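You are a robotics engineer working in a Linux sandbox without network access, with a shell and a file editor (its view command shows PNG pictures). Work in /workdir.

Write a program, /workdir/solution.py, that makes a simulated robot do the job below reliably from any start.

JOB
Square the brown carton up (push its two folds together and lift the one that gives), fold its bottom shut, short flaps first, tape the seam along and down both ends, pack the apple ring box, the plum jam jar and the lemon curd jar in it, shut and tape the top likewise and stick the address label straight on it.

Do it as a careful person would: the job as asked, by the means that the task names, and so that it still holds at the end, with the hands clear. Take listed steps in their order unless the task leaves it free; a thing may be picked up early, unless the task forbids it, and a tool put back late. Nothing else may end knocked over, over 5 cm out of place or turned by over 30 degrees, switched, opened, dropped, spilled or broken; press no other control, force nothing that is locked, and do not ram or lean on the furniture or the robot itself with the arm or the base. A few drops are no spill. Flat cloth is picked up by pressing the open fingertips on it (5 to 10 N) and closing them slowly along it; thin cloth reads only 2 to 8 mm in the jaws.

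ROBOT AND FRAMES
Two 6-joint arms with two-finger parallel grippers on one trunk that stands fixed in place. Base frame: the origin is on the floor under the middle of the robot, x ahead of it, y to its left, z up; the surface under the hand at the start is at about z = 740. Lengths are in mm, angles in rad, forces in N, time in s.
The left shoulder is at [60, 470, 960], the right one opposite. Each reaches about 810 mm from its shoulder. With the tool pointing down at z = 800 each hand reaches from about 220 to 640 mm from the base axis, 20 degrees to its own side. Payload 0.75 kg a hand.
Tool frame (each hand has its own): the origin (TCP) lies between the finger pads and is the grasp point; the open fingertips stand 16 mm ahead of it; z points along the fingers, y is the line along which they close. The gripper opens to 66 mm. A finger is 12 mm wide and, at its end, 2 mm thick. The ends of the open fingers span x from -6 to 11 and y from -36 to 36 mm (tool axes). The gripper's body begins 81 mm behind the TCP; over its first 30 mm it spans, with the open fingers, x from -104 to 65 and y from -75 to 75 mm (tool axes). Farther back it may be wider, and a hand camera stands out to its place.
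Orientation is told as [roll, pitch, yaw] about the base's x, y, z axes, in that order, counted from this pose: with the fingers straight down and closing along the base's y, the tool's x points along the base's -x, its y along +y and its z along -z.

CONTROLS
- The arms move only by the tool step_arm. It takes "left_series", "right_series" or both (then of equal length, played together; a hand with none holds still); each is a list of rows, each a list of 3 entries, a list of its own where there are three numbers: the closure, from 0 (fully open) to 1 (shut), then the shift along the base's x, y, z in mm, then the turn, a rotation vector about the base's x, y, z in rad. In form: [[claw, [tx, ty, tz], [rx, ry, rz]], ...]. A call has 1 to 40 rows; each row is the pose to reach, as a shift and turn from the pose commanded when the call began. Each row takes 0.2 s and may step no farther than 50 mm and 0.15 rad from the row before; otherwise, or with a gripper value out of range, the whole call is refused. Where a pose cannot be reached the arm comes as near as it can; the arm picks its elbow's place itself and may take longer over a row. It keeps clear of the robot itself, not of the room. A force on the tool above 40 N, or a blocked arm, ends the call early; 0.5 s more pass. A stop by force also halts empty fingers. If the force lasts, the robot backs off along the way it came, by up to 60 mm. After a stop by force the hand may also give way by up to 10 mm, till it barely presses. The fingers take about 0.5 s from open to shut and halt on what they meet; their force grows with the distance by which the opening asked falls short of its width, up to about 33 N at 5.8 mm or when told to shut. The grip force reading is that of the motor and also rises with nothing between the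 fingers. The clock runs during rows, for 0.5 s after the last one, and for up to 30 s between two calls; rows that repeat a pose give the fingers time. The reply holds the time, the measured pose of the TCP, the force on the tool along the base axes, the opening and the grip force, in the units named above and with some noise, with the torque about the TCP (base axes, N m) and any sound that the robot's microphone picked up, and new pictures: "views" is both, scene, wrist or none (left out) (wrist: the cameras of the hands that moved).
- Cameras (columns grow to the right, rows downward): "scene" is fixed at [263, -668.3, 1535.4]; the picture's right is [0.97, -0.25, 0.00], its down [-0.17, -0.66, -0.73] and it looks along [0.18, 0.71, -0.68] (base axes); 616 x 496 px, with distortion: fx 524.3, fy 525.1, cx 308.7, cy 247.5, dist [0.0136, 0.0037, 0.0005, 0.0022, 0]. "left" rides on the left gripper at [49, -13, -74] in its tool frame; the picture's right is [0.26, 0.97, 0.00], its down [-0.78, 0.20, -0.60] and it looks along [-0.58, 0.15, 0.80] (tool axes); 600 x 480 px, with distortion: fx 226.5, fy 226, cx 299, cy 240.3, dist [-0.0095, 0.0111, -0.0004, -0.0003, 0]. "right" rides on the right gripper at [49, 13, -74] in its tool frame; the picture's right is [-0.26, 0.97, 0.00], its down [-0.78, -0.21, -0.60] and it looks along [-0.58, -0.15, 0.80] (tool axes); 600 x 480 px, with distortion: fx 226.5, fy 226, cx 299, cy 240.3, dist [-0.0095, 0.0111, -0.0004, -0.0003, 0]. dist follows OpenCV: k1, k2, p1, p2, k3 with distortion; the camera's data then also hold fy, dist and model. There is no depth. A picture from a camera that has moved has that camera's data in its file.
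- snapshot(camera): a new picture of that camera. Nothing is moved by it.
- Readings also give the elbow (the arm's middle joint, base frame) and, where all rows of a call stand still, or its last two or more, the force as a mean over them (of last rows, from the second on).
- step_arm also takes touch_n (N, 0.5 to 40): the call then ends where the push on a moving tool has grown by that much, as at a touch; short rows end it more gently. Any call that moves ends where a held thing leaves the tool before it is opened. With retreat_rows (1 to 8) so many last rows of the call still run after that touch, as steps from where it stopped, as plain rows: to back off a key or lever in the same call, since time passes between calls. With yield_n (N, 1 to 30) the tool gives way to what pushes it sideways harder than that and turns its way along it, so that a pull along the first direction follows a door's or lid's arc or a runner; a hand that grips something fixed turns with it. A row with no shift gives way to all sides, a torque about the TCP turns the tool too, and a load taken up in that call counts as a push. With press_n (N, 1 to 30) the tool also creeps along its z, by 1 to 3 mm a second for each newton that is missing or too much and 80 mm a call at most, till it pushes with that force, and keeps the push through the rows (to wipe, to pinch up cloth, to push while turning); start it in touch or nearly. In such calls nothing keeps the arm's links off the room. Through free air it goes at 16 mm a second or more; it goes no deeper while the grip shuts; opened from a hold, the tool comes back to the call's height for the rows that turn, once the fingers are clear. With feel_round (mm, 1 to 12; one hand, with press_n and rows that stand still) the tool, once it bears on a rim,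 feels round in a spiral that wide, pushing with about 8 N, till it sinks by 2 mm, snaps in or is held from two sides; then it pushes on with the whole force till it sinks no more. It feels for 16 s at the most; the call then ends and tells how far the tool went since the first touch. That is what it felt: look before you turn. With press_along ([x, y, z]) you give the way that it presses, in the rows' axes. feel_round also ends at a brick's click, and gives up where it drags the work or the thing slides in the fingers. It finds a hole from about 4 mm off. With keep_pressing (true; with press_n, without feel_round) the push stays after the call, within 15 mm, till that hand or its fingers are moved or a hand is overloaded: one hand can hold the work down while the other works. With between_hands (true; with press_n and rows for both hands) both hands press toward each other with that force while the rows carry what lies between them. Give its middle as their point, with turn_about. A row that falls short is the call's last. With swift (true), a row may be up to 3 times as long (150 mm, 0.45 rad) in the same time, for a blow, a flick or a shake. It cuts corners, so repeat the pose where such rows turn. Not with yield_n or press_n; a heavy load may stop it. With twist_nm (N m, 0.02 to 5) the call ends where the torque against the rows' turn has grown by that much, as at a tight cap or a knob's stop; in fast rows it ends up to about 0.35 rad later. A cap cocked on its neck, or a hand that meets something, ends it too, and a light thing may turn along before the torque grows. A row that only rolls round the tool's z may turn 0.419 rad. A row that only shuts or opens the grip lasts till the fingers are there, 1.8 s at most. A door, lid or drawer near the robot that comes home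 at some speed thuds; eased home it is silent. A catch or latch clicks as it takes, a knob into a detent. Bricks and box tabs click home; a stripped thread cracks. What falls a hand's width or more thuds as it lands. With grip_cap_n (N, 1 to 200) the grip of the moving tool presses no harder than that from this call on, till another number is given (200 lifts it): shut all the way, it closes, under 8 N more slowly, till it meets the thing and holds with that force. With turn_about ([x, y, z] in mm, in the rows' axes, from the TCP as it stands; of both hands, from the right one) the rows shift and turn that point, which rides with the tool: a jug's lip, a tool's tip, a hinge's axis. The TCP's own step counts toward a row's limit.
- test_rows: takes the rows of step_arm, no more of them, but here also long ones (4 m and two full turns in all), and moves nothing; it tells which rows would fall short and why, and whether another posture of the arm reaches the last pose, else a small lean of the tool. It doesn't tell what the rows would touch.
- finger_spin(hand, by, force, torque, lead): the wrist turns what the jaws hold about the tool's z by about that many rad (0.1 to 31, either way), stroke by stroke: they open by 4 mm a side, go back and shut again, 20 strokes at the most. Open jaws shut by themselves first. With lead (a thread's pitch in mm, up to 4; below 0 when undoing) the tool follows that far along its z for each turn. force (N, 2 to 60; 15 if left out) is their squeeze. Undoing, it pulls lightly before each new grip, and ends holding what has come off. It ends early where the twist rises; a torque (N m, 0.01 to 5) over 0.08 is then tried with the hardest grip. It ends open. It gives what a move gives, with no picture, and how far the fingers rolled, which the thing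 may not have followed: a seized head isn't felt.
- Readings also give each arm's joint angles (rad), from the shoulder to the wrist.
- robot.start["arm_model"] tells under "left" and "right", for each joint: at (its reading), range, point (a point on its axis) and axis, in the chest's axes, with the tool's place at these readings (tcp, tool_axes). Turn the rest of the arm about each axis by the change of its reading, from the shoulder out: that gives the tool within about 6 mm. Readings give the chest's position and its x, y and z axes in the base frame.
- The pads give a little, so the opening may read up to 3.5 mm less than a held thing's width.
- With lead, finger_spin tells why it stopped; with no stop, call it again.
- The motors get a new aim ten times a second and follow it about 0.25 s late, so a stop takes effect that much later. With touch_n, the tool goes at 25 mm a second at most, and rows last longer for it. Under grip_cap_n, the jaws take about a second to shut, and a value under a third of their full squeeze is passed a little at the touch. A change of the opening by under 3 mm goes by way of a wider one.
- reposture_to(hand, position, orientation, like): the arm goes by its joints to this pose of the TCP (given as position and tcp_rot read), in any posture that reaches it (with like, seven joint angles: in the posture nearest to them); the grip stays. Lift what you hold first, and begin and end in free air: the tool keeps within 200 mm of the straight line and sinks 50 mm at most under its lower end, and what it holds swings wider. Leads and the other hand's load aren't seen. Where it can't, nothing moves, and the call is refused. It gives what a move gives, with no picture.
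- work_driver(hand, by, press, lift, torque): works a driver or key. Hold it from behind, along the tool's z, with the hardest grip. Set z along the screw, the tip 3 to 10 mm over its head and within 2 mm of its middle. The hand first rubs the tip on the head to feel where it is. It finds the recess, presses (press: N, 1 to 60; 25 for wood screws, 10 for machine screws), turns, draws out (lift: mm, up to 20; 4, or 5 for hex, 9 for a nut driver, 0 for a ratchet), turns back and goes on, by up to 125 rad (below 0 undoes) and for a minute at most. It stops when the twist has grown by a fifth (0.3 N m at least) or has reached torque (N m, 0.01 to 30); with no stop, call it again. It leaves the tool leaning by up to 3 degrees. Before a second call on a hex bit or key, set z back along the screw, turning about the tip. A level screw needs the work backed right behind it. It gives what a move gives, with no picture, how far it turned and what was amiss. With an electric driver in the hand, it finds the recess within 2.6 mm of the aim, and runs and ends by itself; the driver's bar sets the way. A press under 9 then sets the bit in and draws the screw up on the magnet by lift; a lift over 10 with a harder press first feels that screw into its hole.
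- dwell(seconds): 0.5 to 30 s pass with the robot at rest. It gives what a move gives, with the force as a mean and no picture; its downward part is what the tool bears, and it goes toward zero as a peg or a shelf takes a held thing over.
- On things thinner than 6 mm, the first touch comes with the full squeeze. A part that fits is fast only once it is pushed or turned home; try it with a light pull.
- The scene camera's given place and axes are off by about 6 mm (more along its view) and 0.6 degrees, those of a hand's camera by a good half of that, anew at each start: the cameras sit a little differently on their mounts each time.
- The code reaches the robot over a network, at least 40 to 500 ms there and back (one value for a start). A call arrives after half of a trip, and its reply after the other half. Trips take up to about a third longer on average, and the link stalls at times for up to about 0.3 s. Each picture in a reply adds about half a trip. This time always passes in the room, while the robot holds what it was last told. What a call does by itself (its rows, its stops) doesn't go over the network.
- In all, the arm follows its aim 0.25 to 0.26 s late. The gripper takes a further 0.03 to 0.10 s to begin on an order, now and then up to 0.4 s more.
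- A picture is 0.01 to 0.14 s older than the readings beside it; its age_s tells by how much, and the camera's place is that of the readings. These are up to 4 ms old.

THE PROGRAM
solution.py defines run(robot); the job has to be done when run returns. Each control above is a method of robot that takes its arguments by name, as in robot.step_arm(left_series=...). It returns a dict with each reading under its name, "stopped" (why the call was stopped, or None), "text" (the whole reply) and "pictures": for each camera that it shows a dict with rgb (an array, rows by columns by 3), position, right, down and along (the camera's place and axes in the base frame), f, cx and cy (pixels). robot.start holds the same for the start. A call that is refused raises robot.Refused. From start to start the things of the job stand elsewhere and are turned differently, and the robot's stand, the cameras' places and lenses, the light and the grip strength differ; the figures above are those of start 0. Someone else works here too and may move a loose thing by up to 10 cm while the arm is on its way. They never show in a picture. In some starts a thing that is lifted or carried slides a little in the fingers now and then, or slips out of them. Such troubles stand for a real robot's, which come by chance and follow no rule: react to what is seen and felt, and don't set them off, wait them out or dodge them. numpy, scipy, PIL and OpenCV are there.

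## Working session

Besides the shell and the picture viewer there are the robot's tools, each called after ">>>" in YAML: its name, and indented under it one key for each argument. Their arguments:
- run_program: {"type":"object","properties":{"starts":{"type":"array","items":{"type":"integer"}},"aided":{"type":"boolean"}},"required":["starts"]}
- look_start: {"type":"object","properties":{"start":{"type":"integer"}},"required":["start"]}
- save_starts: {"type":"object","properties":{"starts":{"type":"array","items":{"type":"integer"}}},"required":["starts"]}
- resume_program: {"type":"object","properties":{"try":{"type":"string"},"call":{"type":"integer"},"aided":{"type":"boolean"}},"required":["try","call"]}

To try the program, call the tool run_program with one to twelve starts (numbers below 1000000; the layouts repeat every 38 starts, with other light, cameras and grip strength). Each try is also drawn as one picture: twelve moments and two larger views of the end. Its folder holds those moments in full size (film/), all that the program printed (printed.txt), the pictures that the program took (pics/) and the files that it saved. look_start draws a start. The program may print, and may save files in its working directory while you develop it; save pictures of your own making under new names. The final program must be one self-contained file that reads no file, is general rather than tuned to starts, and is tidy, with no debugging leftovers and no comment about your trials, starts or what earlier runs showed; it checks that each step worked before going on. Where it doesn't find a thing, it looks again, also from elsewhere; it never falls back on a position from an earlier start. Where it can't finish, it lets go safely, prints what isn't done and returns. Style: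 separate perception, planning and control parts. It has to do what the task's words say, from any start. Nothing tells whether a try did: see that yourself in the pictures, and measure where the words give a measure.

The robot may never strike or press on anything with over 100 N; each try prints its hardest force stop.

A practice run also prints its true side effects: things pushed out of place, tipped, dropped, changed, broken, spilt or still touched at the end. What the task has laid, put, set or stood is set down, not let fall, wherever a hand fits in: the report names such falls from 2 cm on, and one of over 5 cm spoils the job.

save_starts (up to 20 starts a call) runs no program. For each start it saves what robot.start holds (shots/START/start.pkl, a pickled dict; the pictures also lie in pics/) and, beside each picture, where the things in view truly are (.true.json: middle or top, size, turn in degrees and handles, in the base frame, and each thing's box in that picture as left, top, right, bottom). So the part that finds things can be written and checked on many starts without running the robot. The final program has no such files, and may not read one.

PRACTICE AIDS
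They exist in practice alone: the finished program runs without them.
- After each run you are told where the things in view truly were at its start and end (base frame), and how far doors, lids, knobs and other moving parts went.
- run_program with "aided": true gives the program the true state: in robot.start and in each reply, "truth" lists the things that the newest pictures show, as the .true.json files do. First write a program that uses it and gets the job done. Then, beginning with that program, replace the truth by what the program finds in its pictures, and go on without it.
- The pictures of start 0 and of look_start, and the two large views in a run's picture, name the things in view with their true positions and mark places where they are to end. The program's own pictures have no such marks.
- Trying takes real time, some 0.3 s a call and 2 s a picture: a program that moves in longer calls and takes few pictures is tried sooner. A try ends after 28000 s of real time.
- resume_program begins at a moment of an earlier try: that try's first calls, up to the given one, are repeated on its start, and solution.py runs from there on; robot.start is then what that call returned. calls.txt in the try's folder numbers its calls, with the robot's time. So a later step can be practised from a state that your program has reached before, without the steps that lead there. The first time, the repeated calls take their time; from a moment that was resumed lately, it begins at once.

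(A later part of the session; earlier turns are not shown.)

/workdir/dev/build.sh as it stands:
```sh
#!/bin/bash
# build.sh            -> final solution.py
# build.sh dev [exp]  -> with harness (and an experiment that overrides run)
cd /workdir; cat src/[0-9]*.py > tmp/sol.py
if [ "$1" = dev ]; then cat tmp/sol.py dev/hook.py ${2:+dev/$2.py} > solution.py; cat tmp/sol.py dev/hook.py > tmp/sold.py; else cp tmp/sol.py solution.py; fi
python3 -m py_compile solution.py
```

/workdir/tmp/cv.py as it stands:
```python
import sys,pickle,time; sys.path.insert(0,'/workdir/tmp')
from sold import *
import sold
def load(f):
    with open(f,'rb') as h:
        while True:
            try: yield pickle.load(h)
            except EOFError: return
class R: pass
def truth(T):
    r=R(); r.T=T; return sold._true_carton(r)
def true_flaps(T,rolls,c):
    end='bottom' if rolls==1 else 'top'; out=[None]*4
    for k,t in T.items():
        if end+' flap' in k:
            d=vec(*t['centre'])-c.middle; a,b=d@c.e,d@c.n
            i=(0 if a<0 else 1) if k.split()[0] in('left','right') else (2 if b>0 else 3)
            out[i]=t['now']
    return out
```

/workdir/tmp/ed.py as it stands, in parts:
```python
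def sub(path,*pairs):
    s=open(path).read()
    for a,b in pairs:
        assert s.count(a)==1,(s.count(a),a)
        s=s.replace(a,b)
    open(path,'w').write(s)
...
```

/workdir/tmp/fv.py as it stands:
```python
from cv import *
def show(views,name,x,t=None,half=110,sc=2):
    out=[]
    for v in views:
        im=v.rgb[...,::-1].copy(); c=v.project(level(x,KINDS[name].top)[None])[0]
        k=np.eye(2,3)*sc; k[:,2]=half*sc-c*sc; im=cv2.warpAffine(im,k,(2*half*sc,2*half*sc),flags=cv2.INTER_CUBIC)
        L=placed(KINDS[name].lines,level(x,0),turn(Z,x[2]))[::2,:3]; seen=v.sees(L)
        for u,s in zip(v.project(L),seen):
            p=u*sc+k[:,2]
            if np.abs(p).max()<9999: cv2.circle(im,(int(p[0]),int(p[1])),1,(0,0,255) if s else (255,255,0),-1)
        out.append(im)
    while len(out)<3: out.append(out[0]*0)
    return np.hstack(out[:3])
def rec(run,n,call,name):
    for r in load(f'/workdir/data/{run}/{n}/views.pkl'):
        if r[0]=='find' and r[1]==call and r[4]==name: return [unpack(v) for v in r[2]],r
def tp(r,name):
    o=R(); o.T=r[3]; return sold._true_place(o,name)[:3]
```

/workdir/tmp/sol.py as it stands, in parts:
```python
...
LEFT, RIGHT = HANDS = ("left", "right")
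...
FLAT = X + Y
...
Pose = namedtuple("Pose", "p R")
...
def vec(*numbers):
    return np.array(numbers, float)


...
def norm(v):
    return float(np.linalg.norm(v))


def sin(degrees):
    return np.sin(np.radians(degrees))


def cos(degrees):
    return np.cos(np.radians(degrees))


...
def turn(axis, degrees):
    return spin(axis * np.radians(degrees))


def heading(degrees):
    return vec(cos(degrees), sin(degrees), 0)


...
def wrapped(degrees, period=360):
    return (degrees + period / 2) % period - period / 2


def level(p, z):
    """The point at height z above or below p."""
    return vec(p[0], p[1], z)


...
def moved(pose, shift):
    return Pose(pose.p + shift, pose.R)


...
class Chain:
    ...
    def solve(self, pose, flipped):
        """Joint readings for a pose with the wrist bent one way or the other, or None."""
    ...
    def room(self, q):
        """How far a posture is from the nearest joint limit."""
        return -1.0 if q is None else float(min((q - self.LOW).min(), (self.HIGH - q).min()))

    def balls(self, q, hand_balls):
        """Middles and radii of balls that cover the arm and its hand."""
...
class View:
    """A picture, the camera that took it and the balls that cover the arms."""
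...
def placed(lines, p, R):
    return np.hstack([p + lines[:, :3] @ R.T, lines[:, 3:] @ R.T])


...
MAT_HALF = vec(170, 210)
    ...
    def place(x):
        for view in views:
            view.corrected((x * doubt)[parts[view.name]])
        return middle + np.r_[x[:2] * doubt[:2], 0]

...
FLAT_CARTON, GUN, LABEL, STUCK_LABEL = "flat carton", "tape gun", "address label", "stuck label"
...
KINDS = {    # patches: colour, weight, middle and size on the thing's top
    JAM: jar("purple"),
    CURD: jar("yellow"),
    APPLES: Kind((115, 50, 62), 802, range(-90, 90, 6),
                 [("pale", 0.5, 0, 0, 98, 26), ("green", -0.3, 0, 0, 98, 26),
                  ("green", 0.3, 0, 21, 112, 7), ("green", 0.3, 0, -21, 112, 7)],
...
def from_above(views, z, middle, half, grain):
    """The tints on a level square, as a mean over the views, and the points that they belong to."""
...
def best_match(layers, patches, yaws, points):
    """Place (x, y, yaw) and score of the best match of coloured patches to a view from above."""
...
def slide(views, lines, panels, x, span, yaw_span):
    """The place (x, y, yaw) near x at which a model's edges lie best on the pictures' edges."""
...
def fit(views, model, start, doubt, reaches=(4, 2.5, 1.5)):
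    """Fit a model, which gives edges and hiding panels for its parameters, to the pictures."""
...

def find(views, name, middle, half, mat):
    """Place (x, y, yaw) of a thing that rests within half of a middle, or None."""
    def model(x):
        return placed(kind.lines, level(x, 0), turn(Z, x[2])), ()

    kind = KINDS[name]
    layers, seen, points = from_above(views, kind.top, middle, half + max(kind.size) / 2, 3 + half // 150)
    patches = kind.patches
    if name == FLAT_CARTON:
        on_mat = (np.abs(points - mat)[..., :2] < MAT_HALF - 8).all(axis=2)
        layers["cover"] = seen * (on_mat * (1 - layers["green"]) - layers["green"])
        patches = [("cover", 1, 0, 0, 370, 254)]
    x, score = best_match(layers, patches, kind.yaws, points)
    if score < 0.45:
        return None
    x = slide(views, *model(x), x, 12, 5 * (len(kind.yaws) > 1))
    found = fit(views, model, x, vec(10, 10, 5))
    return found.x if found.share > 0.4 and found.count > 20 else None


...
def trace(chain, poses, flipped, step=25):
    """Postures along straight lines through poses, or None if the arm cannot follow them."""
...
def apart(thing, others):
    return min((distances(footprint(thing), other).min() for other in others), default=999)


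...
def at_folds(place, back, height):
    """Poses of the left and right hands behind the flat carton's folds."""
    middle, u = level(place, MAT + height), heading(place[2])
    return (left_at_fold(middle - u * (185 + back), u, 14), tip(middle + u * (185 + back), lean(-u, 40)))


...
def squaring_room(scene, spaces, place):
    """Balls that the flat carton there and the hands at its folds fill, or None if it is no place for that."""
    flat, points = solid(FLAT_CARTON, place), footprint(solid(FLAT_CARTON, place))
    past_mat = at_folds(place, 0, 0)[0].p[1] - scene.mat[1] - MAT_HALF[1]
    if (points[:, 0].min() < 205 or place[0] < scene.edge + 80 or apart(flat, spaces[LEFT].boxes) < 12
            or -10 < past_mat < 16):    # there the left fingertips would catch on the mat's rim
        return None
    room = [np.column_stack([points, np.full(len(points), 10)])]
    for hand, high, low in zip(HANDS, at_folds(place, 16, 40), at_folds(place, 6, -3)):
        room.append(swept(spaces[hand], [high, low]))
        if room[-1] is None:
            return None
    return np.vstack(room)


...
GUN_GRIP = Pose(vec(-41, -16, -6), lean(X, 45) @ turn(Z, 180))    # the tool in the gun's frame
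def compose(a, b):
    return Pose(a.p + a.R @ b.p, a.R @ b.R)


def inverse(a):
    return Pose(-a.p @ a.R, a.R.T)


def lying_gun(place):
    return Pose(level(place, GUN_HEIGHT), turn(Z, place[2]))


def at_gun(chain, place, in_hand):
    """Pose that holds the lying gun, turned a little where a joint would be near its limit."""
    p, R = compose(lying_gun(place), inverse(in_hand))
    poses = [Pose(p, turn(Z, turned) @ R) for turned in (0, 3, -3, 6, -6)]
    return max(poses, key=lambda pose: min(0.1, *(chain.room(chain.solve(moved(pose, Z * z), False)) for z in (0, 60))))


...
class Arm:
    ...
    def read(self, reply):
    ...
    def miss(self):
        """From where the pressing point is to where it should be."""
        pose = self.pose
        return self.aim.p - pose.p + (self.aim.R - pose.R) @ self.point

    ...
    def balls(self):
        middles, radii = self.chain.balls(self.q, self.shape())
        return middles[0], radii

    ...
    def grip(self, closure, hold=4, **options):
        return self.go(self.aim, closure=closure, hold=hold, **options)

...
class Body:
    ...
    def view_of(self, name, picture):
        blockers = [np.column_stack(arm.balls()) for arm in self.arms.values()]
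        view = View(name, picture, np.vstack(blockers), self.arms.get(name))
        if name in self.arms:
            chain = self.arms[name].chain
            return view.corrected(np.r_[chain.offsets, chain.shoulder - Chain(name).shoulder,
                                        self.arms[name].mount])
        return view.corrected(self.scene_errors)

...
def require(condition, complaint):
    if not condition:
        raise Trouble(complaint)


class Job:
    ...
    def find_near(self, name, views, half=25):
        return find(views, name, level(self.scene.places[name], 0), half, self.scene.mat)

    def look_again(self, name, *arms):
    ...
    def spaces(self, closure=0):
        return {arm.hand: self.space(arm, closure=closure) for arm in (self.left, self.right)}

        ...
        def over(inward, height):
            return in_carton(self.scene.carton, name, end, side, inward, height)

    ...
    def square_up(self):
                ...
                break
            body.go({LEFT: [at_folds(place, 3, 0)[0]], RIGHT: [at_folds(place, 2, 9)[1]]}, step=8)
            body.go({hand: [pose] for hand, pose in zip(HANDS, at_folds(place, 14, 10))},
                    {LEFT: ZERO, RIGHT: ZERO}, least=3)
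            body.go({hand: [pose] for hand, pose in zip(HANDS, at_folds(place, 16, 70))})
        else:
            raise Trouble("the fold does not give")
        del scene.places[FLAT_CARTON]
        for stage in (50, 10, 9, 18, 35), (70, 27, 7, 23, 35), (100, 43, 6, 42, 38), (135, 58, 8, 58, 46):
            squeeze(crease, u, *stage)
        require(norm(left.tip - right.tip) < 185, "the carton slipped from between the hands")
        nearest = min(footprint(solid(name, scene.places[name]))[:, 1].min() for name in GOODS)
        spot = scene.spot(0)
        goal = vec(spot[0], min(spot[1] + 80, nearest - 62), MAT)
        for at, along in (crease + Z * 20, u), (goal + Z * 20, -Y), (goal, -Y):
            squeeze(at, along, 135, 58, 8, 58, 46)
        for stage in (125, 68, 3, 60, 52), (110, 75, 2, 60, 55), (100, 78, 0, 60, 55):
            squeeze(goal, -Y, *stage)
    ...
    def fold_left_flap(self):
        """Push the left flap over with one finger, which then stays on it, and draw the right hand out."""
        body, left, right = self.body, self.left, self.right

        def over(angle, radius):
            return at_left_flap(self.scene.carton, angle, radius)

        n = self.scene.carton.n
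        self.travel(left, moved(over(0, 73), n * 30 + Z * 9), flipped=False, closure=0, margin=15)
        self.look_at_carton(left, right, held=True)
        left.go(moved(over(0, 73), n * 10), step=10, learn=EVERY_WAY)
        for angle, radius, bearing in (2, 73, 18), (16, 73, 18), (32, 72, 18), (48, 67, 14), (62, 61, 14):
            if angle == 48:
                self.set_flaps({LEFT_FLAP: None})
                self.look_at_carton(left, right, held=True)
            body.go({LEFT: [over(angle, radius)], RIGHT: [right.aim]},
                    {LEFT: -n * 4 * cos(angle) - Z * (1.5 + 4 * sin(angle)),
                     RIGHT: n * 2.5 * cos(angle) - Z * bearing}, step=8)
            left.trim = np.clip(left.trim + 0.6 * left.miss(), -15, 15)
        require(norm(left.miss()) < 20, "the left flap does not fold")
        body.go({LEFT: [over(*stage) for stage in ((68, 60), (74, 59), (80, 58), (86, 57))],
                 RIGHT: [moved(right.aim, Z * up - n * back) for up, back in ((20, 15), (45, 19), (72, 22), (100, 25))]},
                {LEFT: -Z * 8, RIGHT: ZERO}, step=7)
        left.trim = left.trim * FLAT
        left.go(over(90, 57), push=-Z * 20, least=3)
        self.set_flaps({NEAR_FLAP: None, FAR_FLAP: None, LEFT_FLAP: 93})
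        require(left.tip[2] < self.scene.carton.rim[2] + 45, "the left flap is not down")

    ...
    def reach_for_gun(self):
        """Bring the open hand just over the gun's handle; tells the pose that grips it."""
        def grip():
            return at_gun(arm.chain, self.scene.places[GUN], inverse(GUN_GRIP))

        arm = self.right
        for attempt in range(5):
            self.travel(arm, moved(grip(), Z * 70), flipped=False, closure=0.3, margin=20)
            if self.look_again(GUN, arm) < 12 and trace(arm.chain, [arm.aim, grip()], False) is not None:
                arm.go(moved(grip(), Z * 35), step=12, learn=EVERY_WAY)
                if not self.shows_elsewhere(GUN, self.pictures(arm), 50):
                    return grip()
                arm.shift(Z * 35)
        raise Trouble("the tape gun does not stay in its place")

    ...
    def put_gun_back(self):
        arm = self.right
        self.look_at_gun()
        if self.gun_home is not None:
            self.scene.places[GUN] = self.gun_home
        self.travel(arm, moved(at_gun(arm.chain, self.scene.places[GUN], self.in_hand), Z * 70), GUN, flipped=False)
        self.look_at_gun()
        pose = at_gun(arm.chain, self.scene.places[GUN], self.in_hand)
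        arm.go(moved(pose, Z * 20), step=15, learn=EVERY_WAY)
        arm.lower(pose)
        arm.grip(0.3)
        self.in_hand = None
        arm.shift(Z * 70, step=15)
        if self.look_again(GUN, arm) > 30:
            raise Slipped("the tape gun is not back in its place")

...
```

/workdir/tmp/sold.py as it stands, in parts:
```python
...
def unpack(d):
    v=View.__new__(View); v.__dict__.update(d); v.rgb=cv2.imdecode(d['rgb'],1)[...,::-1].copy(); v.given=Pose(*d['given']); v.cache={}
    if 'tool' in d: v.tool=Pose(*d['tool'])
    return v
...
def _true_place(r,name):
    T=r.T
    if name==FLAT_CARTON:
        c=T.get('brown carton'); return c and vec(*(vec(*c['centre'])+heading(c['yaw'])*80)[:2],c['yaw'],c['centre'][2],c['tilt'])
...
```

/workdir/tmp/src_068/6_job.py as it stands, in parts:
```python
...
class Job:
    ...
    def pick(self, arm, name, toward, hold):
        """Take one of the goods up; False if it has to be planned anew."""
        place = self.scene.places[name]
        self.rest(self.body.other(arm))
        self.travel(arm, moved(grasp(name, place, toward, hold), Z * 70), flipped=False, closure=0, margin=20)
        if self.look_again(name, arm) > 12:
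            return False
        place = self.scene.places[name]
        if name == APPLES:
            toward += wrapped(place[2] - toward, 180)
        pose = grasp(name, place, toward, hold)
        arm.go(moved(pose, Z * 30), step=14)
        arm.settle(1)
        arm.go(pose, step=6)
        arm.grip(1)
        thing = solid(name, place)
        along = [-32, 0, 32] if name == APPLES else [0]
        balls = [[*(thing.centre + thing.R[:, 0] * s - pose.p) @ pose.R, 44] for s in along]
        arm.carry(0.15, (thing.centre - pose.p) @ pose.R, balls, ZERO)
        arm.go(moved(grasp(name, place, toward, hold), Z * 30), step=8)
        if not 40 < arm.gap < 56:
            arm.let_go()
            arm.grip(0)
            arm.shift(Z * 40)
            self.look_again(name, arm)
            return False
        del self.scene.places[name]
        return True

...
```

View /workdir/tmp/o.png

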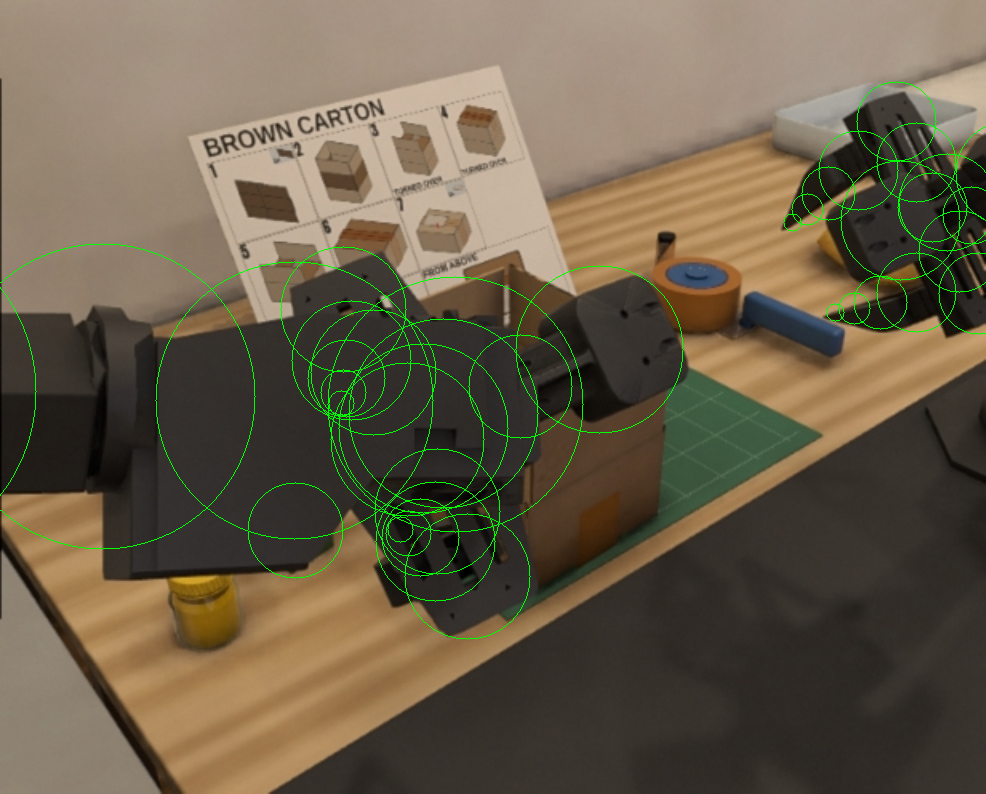

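```bash
cd /workdir/tmp; cat > a3.py <<'E'
from fv import *
import glob,sys,multiprocessing as mp
cv2.setNumThreads(1)
def cands(views,name,middle,half,mat,hint):
    def model(x): return placed(kind.lines, level(x, 0), turn(Z, x[2])), ()
    kind=KINDS[name]
    layers, seen, points = from_above(views, kind.top, middle, half + max(kind.size) / 2, 3 + half // 150)
    patches = kind.patches
    if name == FLAT_CARTON:
        on_mat = (np.abs(points - mat)[..., :2] < MAT_HALF - 8).all(axis=2)
        layers["cover"] = seen * (on_mat * (1 - layers["green"]) - layers["green"])
        patches = [("cover", 1, 0, 0, 370, 254)]
    x, score = best_match(layers, patches, kind.yaws, points)
    def sc(x):
        u,v=(((points-level(x,0))@d) for d in (heading(x[2]),heading(x[2]+90)))
        return sum(w*layers[c][(abs(u-a)<l/2)&(abs(v-b)<h/2)].sum()/(l*h/(points[1,0,0]-points[0,0,0])**2) for c,w,a,b,l,h in patches)
    out={'score':score}
    def go(tag,x,sl=True):
        if sl: x = slide(views, *model(x), x, 12, 5 * (len(kind.yaws) > 1))
        f=fit(views, model, x, vec(10, 10, 5)); out[tag]=(f.x,f.share,f.count,sc(f.x))
    go('m',x)
    if hint is not None: go('h',hint,False); go('hs',hint)
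    if name==GUN:
        for d in (-16,-8,8,16):
            c=level(x,0)+turn(Z,x[2])@vec(34,10,0); y=c-turn(Z,x[2]+d)@vec(34,10,0)
            go('t%d'%d,vec(y[0],y[1],x[2]+d))
    return out
def one(f):
    res=[]; last={}
    for r in load(f):
        if r[0]!='find': continue
        name=r[4]; t=tp(r,name) if sold._true_place(type('o',(),{'T':r[3]}),name) else None if False else None
    return res
def one(f):
    res=[]; last={}
    for r in load(f):
        if r[0]!='find' or r[4]==STUCK_LABEL or len(r[5])!=3: continue
        name=r[4]; o=R(); o.T=r[3]; t=sold._true_place(o,name)
        if t is None: continue
        t=t[:3].copy()
        if len(KINDS[name].yaws)==1: t[2]=0
        elif name!=GUN: t[2]=wrapped(t[2]+(90 if name==FLAT_CARTON else 0),180)-(90 if name==FLAT_CARTON else 0)
        m,half,mat=r[5]
        hint=vec(m[0],m[1],last.get(name,t)[2]+1.5*(len(KINDS[name].yaws)>1)) if half<120 else None
        last[name]=t
        res.append((f[14:-10],r[1],name,half,t,hint,cands([unpack(v) for v in r[2]],name,m,half,mat,hint)))
    return res
if __name__=='__main__':
    with mp.Pool(2) as p: res=sum(p.map(one,sorted(glob.glob('/workdir/data/0[67][82]/*/views.pkl')),1),[])
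    pickle.dump(res,open('a3.pkl','wb')); print(len(res))
E
time OMP_NUM_THREADS=1 python3 a3.py
```

```text
Still running in the background as job /tmp/bash_jobs.1000/413bfee07a75 (pid 14070).
```

```bash
cd /workdir/tmp; cat ed.py; cat > e1.py <<'E'
from ed import *
sub(J,("(32, 72, 18), (48, 67, 14), (62, 61, 14):\n            if angle == 48:","(32, 72, 18), (46, 52, 14), (62, 42, 14):\n            if angle == 46:"),
 ("require(norm(left.miss()) < 20, \"the left flap","require(norm(left.miss()) < 14, \"the left flap"),
 ("((68, 60), (74, 59), (80, 58), (86, 57))","((68, 39), (74, 38), (80, 37), (86, 36))"),
 ("left.go(over(90, 57)","left.go(over(90, 36)"),
 ("        for stage in (50, 10, 9, 18, 35), (70, 27, 7, 23, 35), (100, 43, 6, 42, 38), (135, 58, 8, 58, 46):\n",
  "        for stage in ((27, 12, 5, 16, 38), (45, 22, 8, 19, 35), (70, 27, 7, 23, 35), (100, 43, 6, 42, 38),\n                      (135, 58, 8, 58, 46)):\n"),
 ("        def grip():\n            return at_gun(arm.chain, self.scene.places[GUN], inverse(GUN_GRIP))\n",
  "        def grip(near=None):\n            return at_gun(arm.chain, self.scene.places[GUN], inverse(GUN_GRIP), near)\n"),
 ("trace(arm.chain, [arm.aim, grip()], False) is not None:\n                arm.go(moved(grip(), Z * 35)","trace(arm.chain, [arm.aim, grip(arm.goal)], False) is not None:\n                arm.go(moved(grip(arm.goal), Z * 35)"),
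 ("                    return grip()\n","                    return grip(arm.goal)\n"),
 ("pose = at_gun(arm.chain, self.scene.places[GUN], self.in_hand)\n","pose = at_gun(arm.chain, self.scene.places[GUN], self.in_hand, arm.goal)\n"),
)
sub(P,('''def at_gun(chain, place, in_hand):
    """Pose that holds the lying gun, turned a little where a joint would be near its limit."""
    p, R = compose(lying_gun(place), inverse(in_hand))
    poses = [Pose(p, turn(Z, turned) @ R) for turned in (0, 3, -3, 6, -6)]
    return max(poses, key=lambda pose: min(0.1, *(chain.room(chain.solve(moved(pose, Z * z), False)) for z in (0, 60))))
''','''def at_gun(chain, place, in_hand, near=None):
    """Pose that holds the lying gun, turned a little to keep off the joints' limits and near a posture."""
    def room(pose):
        postures = [chain.solve(moved(pose, Z * z), False) for z in (0, 60)]
        least = min(0.1, *map(chain.room, postures))
        return -1 if least > 0 and near is not None and np.abs(postures[1] - near).max() > 1 else least

    p, R = compose(lying_gun(place), inverse(in_hand))
    return max((Pose(p, turn(Z, turned) @ R) for turned in (0, 3, -3, 6, -6, 9, -9)), key=room)
'''),
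('''    past_mat = at_folds(place, 0, 0)[0].p[1] - scene.mat[1] - MAT_HALF[1]
    if (points[:, 0].min() < 205 or place[0] < scene.edge + 80 or apart(flat, spaces[LEFT].boxes) < 12
            or -10 < past_mat < 16):    # there the left fingertips would catch on the mat's rim
''','''    reach = norm(FLAT * (at_folds(place, 0, 0)[0].p - spaces[LEFT].chain.shoulder))
    if (points[:, 0].min() < 205 or place[0] < scene.edge + 80 or apart(flat, spaces[LEFT].boxes) < 12
            or reach > 618):    # farther out, the left arm is too weak to lift its fold
'''))
sub(G,('''        """How far a posture is from the nearest joint limit."""
        return -1.0 if q is None else float(min((q - self.LOW).min(), (self.HIGH - q).min()))
''','''        """How far a posture is from the nearest joint limit and from a straight elbow."""
        return -1.0 if q is None else float(min((q - self.LOW).min(), (self.HIGH - q).min(), (q[2] - 0.4) / 3))
'''))
E
python3 e1.py
```

```text
def sub(path,*pairs):
    s=open(path).read()
    for a,b in pairs:
        assert s.count(a)==1,(s.count(a),a)
        s=s.replace(a,b)
    open(path,'w').write(s)
def cut(path,start,end,new):
    s=open(path).read(); a=s.index(start); b=s.index(end,a); open(path,'w').write(s[:a]+new+s[b:])
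G,V,T,R,P,C,J=['/workdir/src/'+n+'.py' for n in('0_geometry','1_view','2_things','3_route','4_plan','5_control','6_job')]
```

```bash
cd /workdir/tmp; cat /tmp/bash_jobs.1000/413bfee07a75/std*; cat > a4.py <<'E'
from fv import *
res=pickle.load(open('a3.pkl','rb'))
def err(name,x,t): return norm(x[:2]-t[:2]), abs(wrapped(x[2]-t[2],180 if name!=GUN else 360))*(len(KINDS[name].yaws)>1)
def bad(name,x,t):
    e=err(name,x,t); return e[0]>11 or e[1]>4.5
def old(o): 
    x,sh,n,sc=o['m']; return x if o['score']>=.45 and sh>.4 and n>20 else None
def mk(keys,smin=.3,bonus=1.0):
    def f(o):
        c=[(o[k][2]*(bonus if k[0]=='h' else 1),o[k]) for k in keys if k in o and o[k][1]>.4 and o[k][2]>20 and (o[k][3]>smin if k[0]=='h' else o['score']>=.45)]
        return max(c,key=lambda a:a[0])[1][0] if c else None
    return f
T4=['t-16','t-8','t8','t16']
import collections
for tag,f in dict(old=old,h=mk(['m','h']),hs=mk(['m','hs']),t=mk(['m']+T4),t2=mk(['m','t-16','t16']),th=mk(['m','h']+T4),thb=mk(['m','h']+T4,.3,1.1),thb2=mk(['m','h']+T4,.2,1.1)).items():
    c=collections.defaultdict(lambda:[0,0,0])
    for run,call,name,half,t,hint,o in res:
        x=f(o); c[name[:5]][2 if x is None else int(bad(name,x,t))]+=1
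    print(tag,dict(c))
f=mk(['m','h']+T4,.3,1.1)
for run,call,name,half,t,hint,o in res:
    x=f(o)
    if x is not None and bad(name,x,t): print(run,call,name[:5],half,t,'|',' '.join('%s:%.0f/%.0f %.2f %d %.2f'%(k,*err(name,v[0],t),*v[1:]) for k,v in o.items() if k in('m','h')),np.round(err(name,x,t)))
E
python3 a4.py; for f in ../data/0[67][82]/*/log.txt; do python3 - $f <<'E'
import sys,re,numpy as np
s=open(sys.argv[1]).read()
m=re.findall(r'> lift_fold #\d+ t=\d+ \[(\S+) (\S+) (\S+)\]',s)
if m:
    x,y,a=map(float,m[-1]); u=np.array([np.cos(np.radians(a)),np.sin(np.radians(a))]); p=np.array([x,y])-185*u
    print(sys.argv[1][8:14],'%.0f'%np.linalg.norm(p-(60,470)),len(m),'FAIL2' if '== 3' not in s else '',end=' | ')
E
done
```

```text
real	14m41.826s
user	28m4.025s
sys	0m22.693s
694
old {'tape ': [85, 64, 20], 'flat ': [110, 4, 0], 'apple': [104, 0, 0], 'lemon': [99, 21, 3], 'plum ': [90, 1, 1], 'addre': [83, 0, 9]}
h {'tape ': [139, 10, 20], 'flat ': [111, 3, 0], 'apple': [104, 0, 0], 'lemon': [118, 4, 1], 'plum ': [90, 1, 1], 'addre': [83, 0, 9]}
hs {'tape ': [147, 2, 20], 'flat ': [110, 4, 0], 'apple': [104, 0, 0], 'lemon': [118, 5, 0], 'plum ': [90, 1, 1], 'addre': [83, 0, 9]}
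t {'tape ': [147, 2, 20], 'flat ': [110, 4, 0], 'apple': [104, 0, 0], 'lemon': [99, 21, 3], 'plum ': [90, 1, 1], 'addre': [83, 0, 9]}
t2 {'tape ': [146, 3, 20], 'flat ': [110, 4, 0], 'apple': [104, 0, 0], 'lemon': [99, 21, 3], 'plum ': [90, 1, 1], 'addre': [83, 0, 9]}
th {'tape ': [147, 2, 20], 'flat ': [111, 3, 0], 'apple': [104, 0, 0], 'lemon': [118, 4, 1], 'plum ': [90, 1, 1], 'addre': [83, 0, 9]}
thb {'tape ': [147, 2, 20], 'flat ': [112, 2, 0], 'apple': [104, 0, 0], 'lemon': [118, 4, 1], 'plum ': [90, 1, 1], 'addre': [83, 0, 9]}
thb2 {'tape ': [147, 2, 20], 'flat ': [112, 2, 0], 'apple': [104, 0, 0], 'lemon': [118, 4, 1], 'plum ': [90, 1, 1], 'addre': [83, 0, 9]}
068/51 118 flat  25 [ 369.2 -214.   -92. ] | m:12/0 0.65 180 0.81 h:4/0 0.37 105 0.82 [12.  0.]
068/51 123 flat  25 [ 369.2 -214.   -92. ] | m:11/0 0.63 177 0.81 h:12/0 0.62 175 0.81 [12.  0.]
072/46 537 plum  25 [382.  94.   0.] | m:49/0 0.43 43 0.20 h:85/0 0.37 37 -0.01 [49.  0.]
072/51 239 tape  25 [ 451. -548.   18.] | m:2/0 0.70 120 0.51 h:16/0 0.25 51 0.39 [11. 16.]
072/51 318 tape  25 [ 540. -347.   82.] | m:182/179 0.48 113 0.37 h:223/64 0.31 33 0.00 [182. 179.]
072/68 67 lemon 25 [418. 152.   0.] | m:50/0 0.43 54 0.66 h:47/0 0.52 66 0.65 [47.  0.]
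072/68 72 lemon 25 [418. 152.   0.] | m:61/0 0.35 43 0.87 h:47/0 0.50 64 0.66 [47.  0.]
072/68 347 lemon 25 [418. 152.   0.] | m:62/0 0.35 42 0.68 h:47/0 0.55 68 0.65 [47.  0.]
072/68 378 lemon 110 [418. 152.   0.] | m:62/0 0.41 50 0.80 h:63/0 0.39 47 0.72 [62.  0.]
068/40 626 1  | 068/45 631 1  | 068/46 617 1  | 068/51 598 2 FAIL2 | 068/52 547 1  | 068/57 627 1  | 068/62 493 1  | 068/66 595 1  | 068/69 627 1  | 072/40 607 1  | 072/45 632 1 FAIL2 | 072/46 572 1  | 072/51 592 2  | 072/52 547 1  | 072/61 633 1 FAIL2 | 072/62 495 1  | 072/68 583 1  | 072/70 551 1  | 072/74 562 1  | 
```

```bash
cd /workdir; grep "find.*lemon" data/072/68/log.txt | head -8; echo; grep -n "find.*tape gun\|FAIL\|txt\|^==" data/072/51/log.txt | cut -c1-130 | head -60; echo; grep "find.*plum\|^==\|> move\|> put_in\|< transfer" data/072/46/log.txt | cut -c1-110 | tail -42
```

```text
     find #39 lemon curd jar [421 153 -0] err [3.1 1.5 0. ] true [418 152 107 775 0]
     find #44 lemon curd jar [375 169 0] err [-43.3  17.    0. ] true [418 152 107 775 0]
     find #67 lemon curd jar [371 169 0] err [-46.9  17.2   0. ] true [418 152 107 775 0]
     find #72 lemon curd jar [369 170 -0] err [-48.5  17.8   0. ] true [418 152 107 775 0]
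     find #347 lemon curd jar [359 174 -0] err [-58.7  21.5   0. ] true [418 152 107 775 0]
     find #378 lemon curd jar False err False true [418 152 107 775 0]
     find #378 lemon curd jar False err False true [418 152 107 775 0]
     find #385 lemon curd jar [419 154 -0] err [1.4 2.3 0. ] true [418 152 107 775 0]

1:== 0 find the things #0 t=0 real=0
5:     find #40 tape gun [452 -550 18] err [ 1.2 -2.3  0.1] true [451 -548 18 769 0]
11:== 1 make room for the carton #40 t=98 real=220
15:     find #45 tape gun [446 -533 -11] err [ -5.3  14.9 -29. ] true [451 -548 18 769 0]
39:     find #67 tape gun [446 -533 -10] err [ -5.2  14.5 -28.4] true [451 -548 18 769 0]
59:     find #90 tape gun False err False true [451 -548 18 769 0]
60:     find #90 tape gun False err False true [451 -548 18 769 0]
67:== 2 square the carton up #90 t=220 real=513
73:     find #95 tape gun [446 -533 -11] err [ -5.4  14.7 -28.6] true [451 -548 18 769 0]
99:     find #116 tape gun False err False true [451 -548 18 769 0]
100:     find #116 tape gun False err False true [451 -548 18 769 0]
131:== 3 stand the carton bottom up #140 t=349 real=774
149:== 4 fold the bottom shut #165 t=396 real=872
216:== 5 tape the bottom #236 t=520 real=1182
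219:     find #239 tape gun [450 -550 18] err [-0.8 -2.1 -0. ] true [451 -548 18 769 0]
220:     find #243 tape gun [451 -552 18] err [ 0.1 -3.6  0. ] true [451 -548 18 769 0]
222:     find #246 tape gun [451 -552 18] err [ 0.5 -4.1  0. ] true [451 -548 18 769 0]
290:   txt #305 heard: snap
299:   txt #313 stopped in row 17 (right hand): the held thing left the tool; the commanded pose is now the measured one
302:     find #318 tape gun [544 -529 -99] err [   3.6 -182.    -1.5] true [540 -347 82 771 0]
304:     find #323 tape gun False err False true [540 -347 82 771 0]
305:     find #323 tape gun False err False true [540 -347 82 771 0]
306:     find #333 tape gun [539 -346 82] err [-0.7  1.1 -0.4] true [540 -347 82 771 0]
307:     find #336 tape gun [540 -345 82] err [-0.4  1.6 -0.2] true [540 -347 82 771 0]
309:     find #339 tape gun [540 -346 82] err [-0.4  1.5 -0.1] true [540 -347 82 771 0]
328:     find #358 tape gun [451 -556 19] err [ 0.2 -2.8  0.7] true [451 -553 18 769 0]
332:== 6 lay the carton down #364 t=805 real=1939
351:== 7 stand the carton upright #388 t=852 real=2049
365:== 8 pack the goods #405 t=888 real=2137
368:     find #414 tape gun False err False true [451 -553 18 769 0]
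369:     find #414 tape gun False err False true [451 -553 18 769 0]
394:     find #438 tape gun False err False true [451 -553 18 769 0]
395:     find #438 tape gun False err False true [451 -553 18 769 0]
426:     find #469 tape gun False err False true [451 -553 18 769 0]
427:     find #469 tape gun False err False true [451 -553 18 769 0]
451:     find #493 tape gun False err False true [451 -553 18 769 0]
452:     find #493 tape gun False err False true [451 -553 18 769 0]
483:     find #525 tape gun False err False true [451 -553 18 769 0]
484:     find #525 tape gun False err False true [451 -553 18 769 0]
510:     find #552 tape gun False err False true [451 -553 18 769 0]
511:     find #552 tape gun False err False true [451 -553 18 769 0]
541:== 9 fold the top shut #579 t=1188 real=2823
617:== 10 tape the top #667 t=1350 real=3232
620:     find #670 tape gun [452 -556 19] err [ 0.6 -2.8  0.5] true [451 -553 18 769 0]
622:     find #673 tape gun [452 -556 19] err [ 0.9 -3.   0.6] true [451 -553 18 769 0]
638:   txt #689 heard: snap, rip
689:   txt #731 heard: snap, rip
693:   txt #733 heard: snap
713:     find #754 tape gun [453 -560 18] err [ 0.1 -3.2  0.2] true [453 -557 18 769 0]
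717:== 11 stick the label on #760 t=1526 real=3764
769:== done #824 t=1637 real=3970

  < transfer True [484 -202 748 73 0] lw=2
     find #68 plum jam jar [370 215 -0] err [ 1.7 -2.4 -0. ] true [368 217 -157 775 0]
 > move #68 t=198 
  < transfer True [484 -202 748 73 0] lw=2
     find #92 plum jam jar [369 214 -0] err [ 1.3 -3.2 -0. ] true [368 217 -157 775 0]
     find #115 plum jam jar [369 214 0] err [ 1.3 -3.4 -0. ] true [368 217 -157 775 0]
== 2 square the carton up #115 t=293 real=652
     find #120 plum jam jar [369 214 0] err [ 1.3 -3.4 -0. ] true [368 217 -157 775 0]
== 3 stand the carton bottom up #146 t=371 real=810
== 4 fold the bottom shut #171 t=422 real=914
== 5 tape the bottom #242 t=549 real=1223
== 6 lay the carton down #336 t=741 real=1783
== 7 stand the carton upright #361 t=792 real=1897
== 8 pack the goods #379 t=831 real=1994
     find #388 plum jam jar [369 214 0] err [ 1.4 -3.2 -0. ] true [368 217 -157 775 0]
 > move #391 t=847 
  < transfer True [390 -142 792 0 90] bb=90 fb=90 lb=90 rb=90 lw=88
     find #414 plum jam jar [369 214 -0] err [ 1.3 -3.3 -0. ] true [368 217 -157 775 0]
 > put_in #417 t=894 apple ring box 90.08622086297636
  < transfer True [390 -142 792 0 90] bb=90 fb=90 lb=90 rb=90 lw=88
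     find #446 plum jam jar [369 214 -0] err [ 1.3 -3.3 -0. ] true [368 217 -157 775 0]
 > move #449 t=951 
  < transfer True [390 -142 792 0 90] bb=90 fb=90 lb=90 rb=90 lw=88
     find #472 plum jam jar [370 215 0] err [ 1.7 -2.4 -0. ] true [368 217 -157 775 0]
 > put_in #475 t=995 lemon curd jar 60
  < transfer True [390 -142 792 0 90] bb=90 fb=90 lb=90 rb=90 lw=88
     find #504 plum jam jar [370 215 -0] err [ 1.7 -2.4 -0. ] true [368 217 -157 775 0]
 > move #507 t=1049 
     find #511 plum jam jar [370 215 -0] err [ 2.5 -2.  -0. ] true [368 217 -157 775 0]
     find #516 plum jam jar [371 215 0] err [ 2.7 -2.  -0. ] true [368 217 -157 775 0]
  < transfer True [390 -142 792 0 90] bb=90 fb=90 lb=90 rb=90 lw=88
     find #525 plum jam jar [305 53 0] err [ 1.4 -2.2 -0. ] true [304 55 -177 775 0]
     find #530 plum jam jar [305 53 -0] err [ 0.6 -2.2 -0. ] true [304 55 -177 775 0]
 > put_in #533 t=1090 plum jam jar 60
     find #537 plum jam jar [342 66 0] err [-40.  -27.8  -0. ] true [382 94 -170 775 0]
  < transfer False [390 -142 792 0 90] bb=90 fb=90 lb=90 rb=90 lw=88
     find #542 plum jam jar [382 92 -0] err [ 0.  -2.2 -0. ] true [382 94 -170 775 0]
 > put_in #545 t=1108 plum jam jar 60
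     find #549 plum jam jar [383 90 0] err [ 1.2 -3.7 -0. ] true [382 94 -170 775 0]
     find #553 plum jam jar [383 90 0] err [ 0.8 -3.7 -0. ] true [382 94 -170 775 0]
  < transfer True [390 -142 792 0 90] bb=90 fb=90 lb=90 rb=90 lw=88
== 9 fold the top shut #569 t=1163 real=2742
```

```bash
cd /workdir/tmp; cat > a5.py <<'E'
exec(open('a4.py').read().split('for tag,f in')[0])
c=collections.defaultdict(list)
for run,call,name,half,t,hint,o in res:
    ks=[k for k in ['m','hs','t-16','t16'] if k in o and o[k][1]>.4 and o[k][2]>20]
    if not ks: continue
    k=max(ks,key=lambda k:o[k][2]); x,sh,n,sc=o[k]
    c[name[:5],bool(bad(name,x,t))].append((sc,o['score'],sh,n))
    if bad(name,x,t): print(run,call,name[:5],k,np.round(err(name,x,t)),'%.2f %.2f sh %.2f %d'%(sc,o['score'],sh,n))
np.set_printoptions(precision=2)
for k,v in sorted(c.items()):
    if not k[1]: v=np.array(v); print(k,len(v),*[np.percentile(v[:,i],[0,3,10,50]) for i in range(4)])
E
python3 a5.py; W=150 ./L 072_start51 '== 5' | sed -n 58,95p
```

```text
068/51 45 flat  hs [12.  0.] 0.86 0.86 sh 0.52 134
068/51 118 flat  m [12.  0.] 0.81 0.83 sh 0.65 180
068/51 123 flat  m [11.  0.] 0.81 0.84 sh 0.63 177
068/51 160 flat  hs [11.  1.] 0.81 0.83 sh 0.65 182
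072/46 537 plum  m [49.  0.] 0.20 0.51 sh 0.43 43
072/51 239 tape  t16 [11. 16.] 0.50 0.52 sh 0.55 123
072/51 318 tape  m [182. 179.] 0.37 0.49 sh 0.48 113
072/51 438 tape  t16 [109.  15.] 0.27 0.33 sh 0.69 133
072/51 469 tape  t16 [107.  18.] 0.29 0.32 sh 0.66 126
072/51 552 tape  t16 [110.  18.] 0.30 0.34 sh 0.71 134
072/51 552 tape  t16 [117.  17.] 0.30 0.34 sh 0.70 129
072/68 67 lemon hs [46.  0.] 0.65 0.79 sh 0.48 61
072/68 72 lemon hs [46.  0.] 0.66 0.79 sh 0.51 65
072/68 347 lemon hs [38.  0.] 0.71 0.76 sh 0.47 59
072/68 378 lemon hs [47.  0.] 0.75 0.77 sh 0.58 72
072/68 378 lemon hs [47.  0.] 0.66 0.77 sh 0.58 72
('addre', False) 83 [0.54 0.54 0.54 0.85] [0.53 0.53 0.54 0.84] [0.48 0.49 0.49 0.74] [ 72.  91.  93. 167.]
('apple', False) 104 [0.54 0.55 0.56 0.88] [0.54 0.54 0.54 0.91] [0.48 0.5  0.51 0.81] [ 64.    72.27  92.   155.5 ]
('flat ', False) 110 [0.53 0.63 0.66 0.9 ] [0.55 0.65 0.67 0.91] [0.47 0.55 0.64 0.77] [ 99.   131.54 155.7  288.  ]
('lemon', False) 118 [0.36 0.37 0.4  0.9 ] [0.75 0.76 0.77 0.93] [0.56 0.65 0.69 0.87] [39.  54.  64.7 89.5]
('plum ', False) 90 [0.72 0.78 0.85 0.95] [0.77 0.78 0.91 0.96] [0.56 0.69 0.76 0.9 ] [41.   43.67 47.8  96.  ]
('tape ', False) 162 [0.   0.   0.36 0.57] [0.32 0.33 0.52 0.77] [0.49 0.52 0.66 0.85] [ 70. 127. 201. 328.]
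 ~291 [-82 -1 13] F [3 3 7] ax 1 0 rips 13
 ~292 [-92 1 13] F [2 3 9] ax 1 -0 rips 14
 ~293 [-102 1 13] F [2 5 7] ax 0 -0 rips 14
 < roll_along ['rip', 'rip', 'rip', 'rip', 'rip', 'rip', 'rip', 'rip'] [374 -134 871 -19 90] bb=90 fb=90 lb=90 rb=90 bt=2 ft=-2
 #294 roll_to:2325 l[385 -76 928] m[-1 1 -8] F[0 -0 20] g0 r[233 -74 1097] m[9 0 2] F[0 0 -3] g22
 #295 roll_to:2325 l[385 -76 928] m[-1 1 -8] F[-1 1 20] g0 r[181 -53 1080] m[-7 3 0] F[0 -1 -2] g22
 #296 roll_to:2325 l[386 -76 928] m[-1 2 -8] F[-0 0 21] g0 r[139 -38 1032] m[-4 -0 -2] F[1 0 -2] g22
 in hand #297 (array([0.5, 0.7, 0.5]), array([-0.6, -0. ,  0.4])) centre [-0 2 -5] roller w -5.0
 #298 roll_to:2325 l[386 -76 928] m[-1 2 -8] F[0 0 19] g0 r[158 -46 1033] m[-1 3 4] F[-6 7 -5] g23
 > roll_along #298 t=642   -90 6
 ~299 [-109 -1 -15] F [-6 1 -2] ax -2 -1 rips 15
 ~300 [-109 -0 -24] F [-6 0 -2] ax -2 -1 rips 15
 ~301 [-109 -0 -33] F [-7 0 -2] ax -2 -1 rips 16
 ~302 [-109 0 -42] F [-6 -0 -2] ax -2 -1 rips 16
 ~303 [-109 1 -52] F [-5 -1 -2] ax -2 -1 rips 16
 < roll_along ['rip'] [374 -134 871 -19 90] bb=90 fb=90 lb=90 rb=90 bt=2 ft=-2
 #304 roll_to:2325 l[386 -76 928] m[-1 2 -8] F[-0 -0 20] g0 r[180 -52 1012] m[-0 -2 -0] F[-6 8 -6] g23
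 txt #305 heard: snap
 #305 roll_to:2325 l[386 -76 928] m[-2 2 -8] F[0 -1 19] g0 r[192 -58 1022] m[2 -1 -1] F[-6 6 -6] g23
 #306 roll_to:2325 l[386 -76 928] m[-2 2 -8] F[-0 0 19] g0 r[150 -43 1011] m[-0 1 -3] F[1 -3 -4] g23
 #307 run_tape:2382 l[386 -76 928] m[-2 2 -8] F[0 -0 20] g0 r[145 -39 1113] m[-1 -1 0] F[-0 2 -7] g23
 seam_is_taped #309 True
 #310 run_tape:2386 l[384 -14 989] m[0 -0 1] F[4 -4 0] g0 r[145 -39 1114] m[-1 -1 -1] F[0 2 -8] g23
 < run_tape True [376 -134 871 -19 90] bb=90 fb=90 lb=90 rb=90 bt=2
 > put_gun_back #310 t=662
 in hand #311 (array([1.3, 3.5, 3.4]), array([-4.2, -1.2,  2.7])) centre [-1 3 -5] roller w -3.4
 txt #313 stopped in row 17 (right hand): the held thing left the tool; the commanded pose is now the measured one
 #315 tape:2239 l[383 -13 993] m[2 -1 -2] F[-1 2 -0] g0 r[447 -522 856] m[0 0 0] F[1 0 -2] g46
 #316 tape:2240 l[383 -13 993] m[2 -1 -2] F[-1 1 0] g0 r[449 -524 908] m[-1 2 -2] F[-0 -1 -4] g46
 find #318 tape gun [544 -529 -99] err [   3.6 -182.    -1.5] true [540 -347 82 771 0]
 > take_gun #318 t=694
 find #323 tape gun False err False true [540 -347 82 771 0]
 find #323 tape gun False err False true [540 -347 82 771 0]
 find #333 tape gun [539 -346 82] err [-0.7  1.1 -0.4] true [540 -347 82 771 0]
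 find #336 tape gun [540 -345 82] err [-0.4  1.6 -0.2] true [540 -347 82 771 0]
 #337 reach_for_:2256 l[160 148 1035] m[-1 -2 3] F[0 -1 0] g66 r[550 -376 788] m[1 -1 -1] F[-4 1 2] g46
 find #339 tape gun [540 -346 82] err [-0.4  1.5 -0.1] true [540 -347 82 771 0]
 #340 take_gun:2266 l[160 149 1036] m[-1 -2 3] F[0 -1 -1] g66 r[552 -378 753] m[-1 1 -1] F[-4 1 3] g46
```

```bash
cd /workdir/tmp; cat > e2.py <<'E'
from ed import *
sub(T,('''def find(views, name, middle, half, mat):
    """Place (x, y, yaw) of a thing that rests within half of a middle, or None."""
''','''def find(views, name, middle, half, mat, *expected):
    """Place (x, y, yaw) of a thing that rests within half of a middle, or None.

    Colours tell roughly where it is; of the fits from there and from an expected place, the best counts.
    """
'''),
('''    x = slide(views, *model(x), x, 12, 5 * (len(kind.yaws) > 1))
    found = fit(views, model, x, vec(10, 10, 5))
''','''    starts = [x, *expected]
    if name == GUN:    # seen from aside, its handle's flank looks like the handle's top
        starts += [x + level((turn(Z, x[2]) - turn(Z, x[2] + by)) @ vec(34, 10, 0), by) for by in (-16, 16)]
    starts = [slide(views, *model(start), start, 12, 5 * (len(kind.yaws) > 1)) for start in starts]
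    found = max((fit(views, model, start, vec(10, 10, 5)) for start in starts), key=lambda f: f.count * f.share)
'''))
sub(J,("        return find(views, name, level(self.scene.places[name], 0), half, self.scene.mat)\n",
"        place = self.scene.places[name]\n        return find(views, name, level(place, 0), half, self.scene.mat, place)\n"))
sub(C,('''        blockers = [np.column_stack(arm.balls()) for arm in self.arms.values()]
        view = View(name, picture, np.vstack(blockers), self.arms.get(name))
''','''        blockers = np.vstack([np.column_stack(arm.balls()) for arm in self.arms.values()])
        blockers[:, 3] += 10 * (blockers[:, 3] >= 30)    # the links' corners stand out
        view = View(name, picture, blockers, self.arms.get(name))
'''))
E
python3 e2.py; cd ..; dev/build.sh dev x3; cd tmp; cat > a6.py <<'E'
from fv import *
import glob,sys,multiprocessing as mp,collections
cv2.setNumThreads(1)
def err(name,x,t): return norm(x[:2]-t[:2]), abs(wrapped(x[2]-t[2],180 if name!=GUN else 360))*(len(KINDS[name].yaws)>1)
def grow(v): v.blockers[:,3]+=10*(v.blockers[:,3]>=30); return v
def one(f):
    res=[]; last={}
    for r in load(f):
        if r[0]!='find' or r[4]==STUCK_LABEL or len(r[5])!=3: continue
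        name=r[4]; o=R(); o.T=r[3]; t=sold._true_place(o,name)
        if t is None: continue
        t=t[:3].copy()
        if len(KINDS[name].yaws)==1: t[2]=0
        elif name!=GUN: t[2]=wrapped(t[2]+(90 if name==FLAT_CARTON else 0),180)-(90 if name==FLAT_CARTON else 0)
        m,half,mat=r[5]
        hint=[last.get(name,t)+vec(2,-2,1.5*(len(KINDS[name].yaws)>1))] if half<120 else []
        last[name]=t
        x=find([grow(unpack(v)) for v in r[2]],name,m,half,mat,*hint)
        res.append((f[14:-10],r[1],name,None if x is None else err(name,x,t)))
    return res
if __name__=='__main__':
    with mp.Pool(2) as p: res=sum(p.map(one,sorted(glob.glob('/workdir/data/072/*/views.pkl')),1),[])
    c=collections.defaultdict(lambda:[0,0,0])
    for run,call,name,e in res:
        b=2 if e is None else int(e[0]>11 or e[1]>4.5); c[name[:5]][b]+=1
        if b==1: print(run,call,name,np.round(e))
    print(dict(c))
E
(OMP_NUM_THREADS=1 nohup python3 a6.py > a6.out 2>&1 &); grep "^== 4\|^== 2" ../data/072/{52,74,40,45,61}/log.txt; grep "^== 9" ../data/072/46/log.txt; ls ../runs | tail -15
```

```text
../data/072/52/log.txt:== 2 square the carton up #64 t=144 real=357
../data/072/52/log.txt:== 4 fold the bottom shut #118 t=258 real=608
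../data/072/74/log.txt:== 2 square the carton up #44 t=114 real=268
../data/072/74/log.txt:== 4 fold the bottom shut #100 t=231 real=531
../data/072/40/log.txt:== 2 square the carton up #69 t=187 real=415
../data/072/40/log.txt:== 4 fold the bottom shut #123 t=317 real=698
../data/072/45/log.txt:== 2 square the carton up #89 t=207 real=512
../data/072/61/log.txt:== 2 square the carton up #88 t=196 real=474
== 9 fold the top shut #569 t=1163 real=2742
070_start40
071_start40
072_start40
072_start45
072_start46
072_start51
072_start52
072_start53
072_start55
072_start61
072_start62
072_start68
072_start70
072_start74
073_start61
```

```bash
cd /workdir; echo "STOP=4" > dev/x5.py; dev/build.sh dev x5
```

```text
(no output)
```

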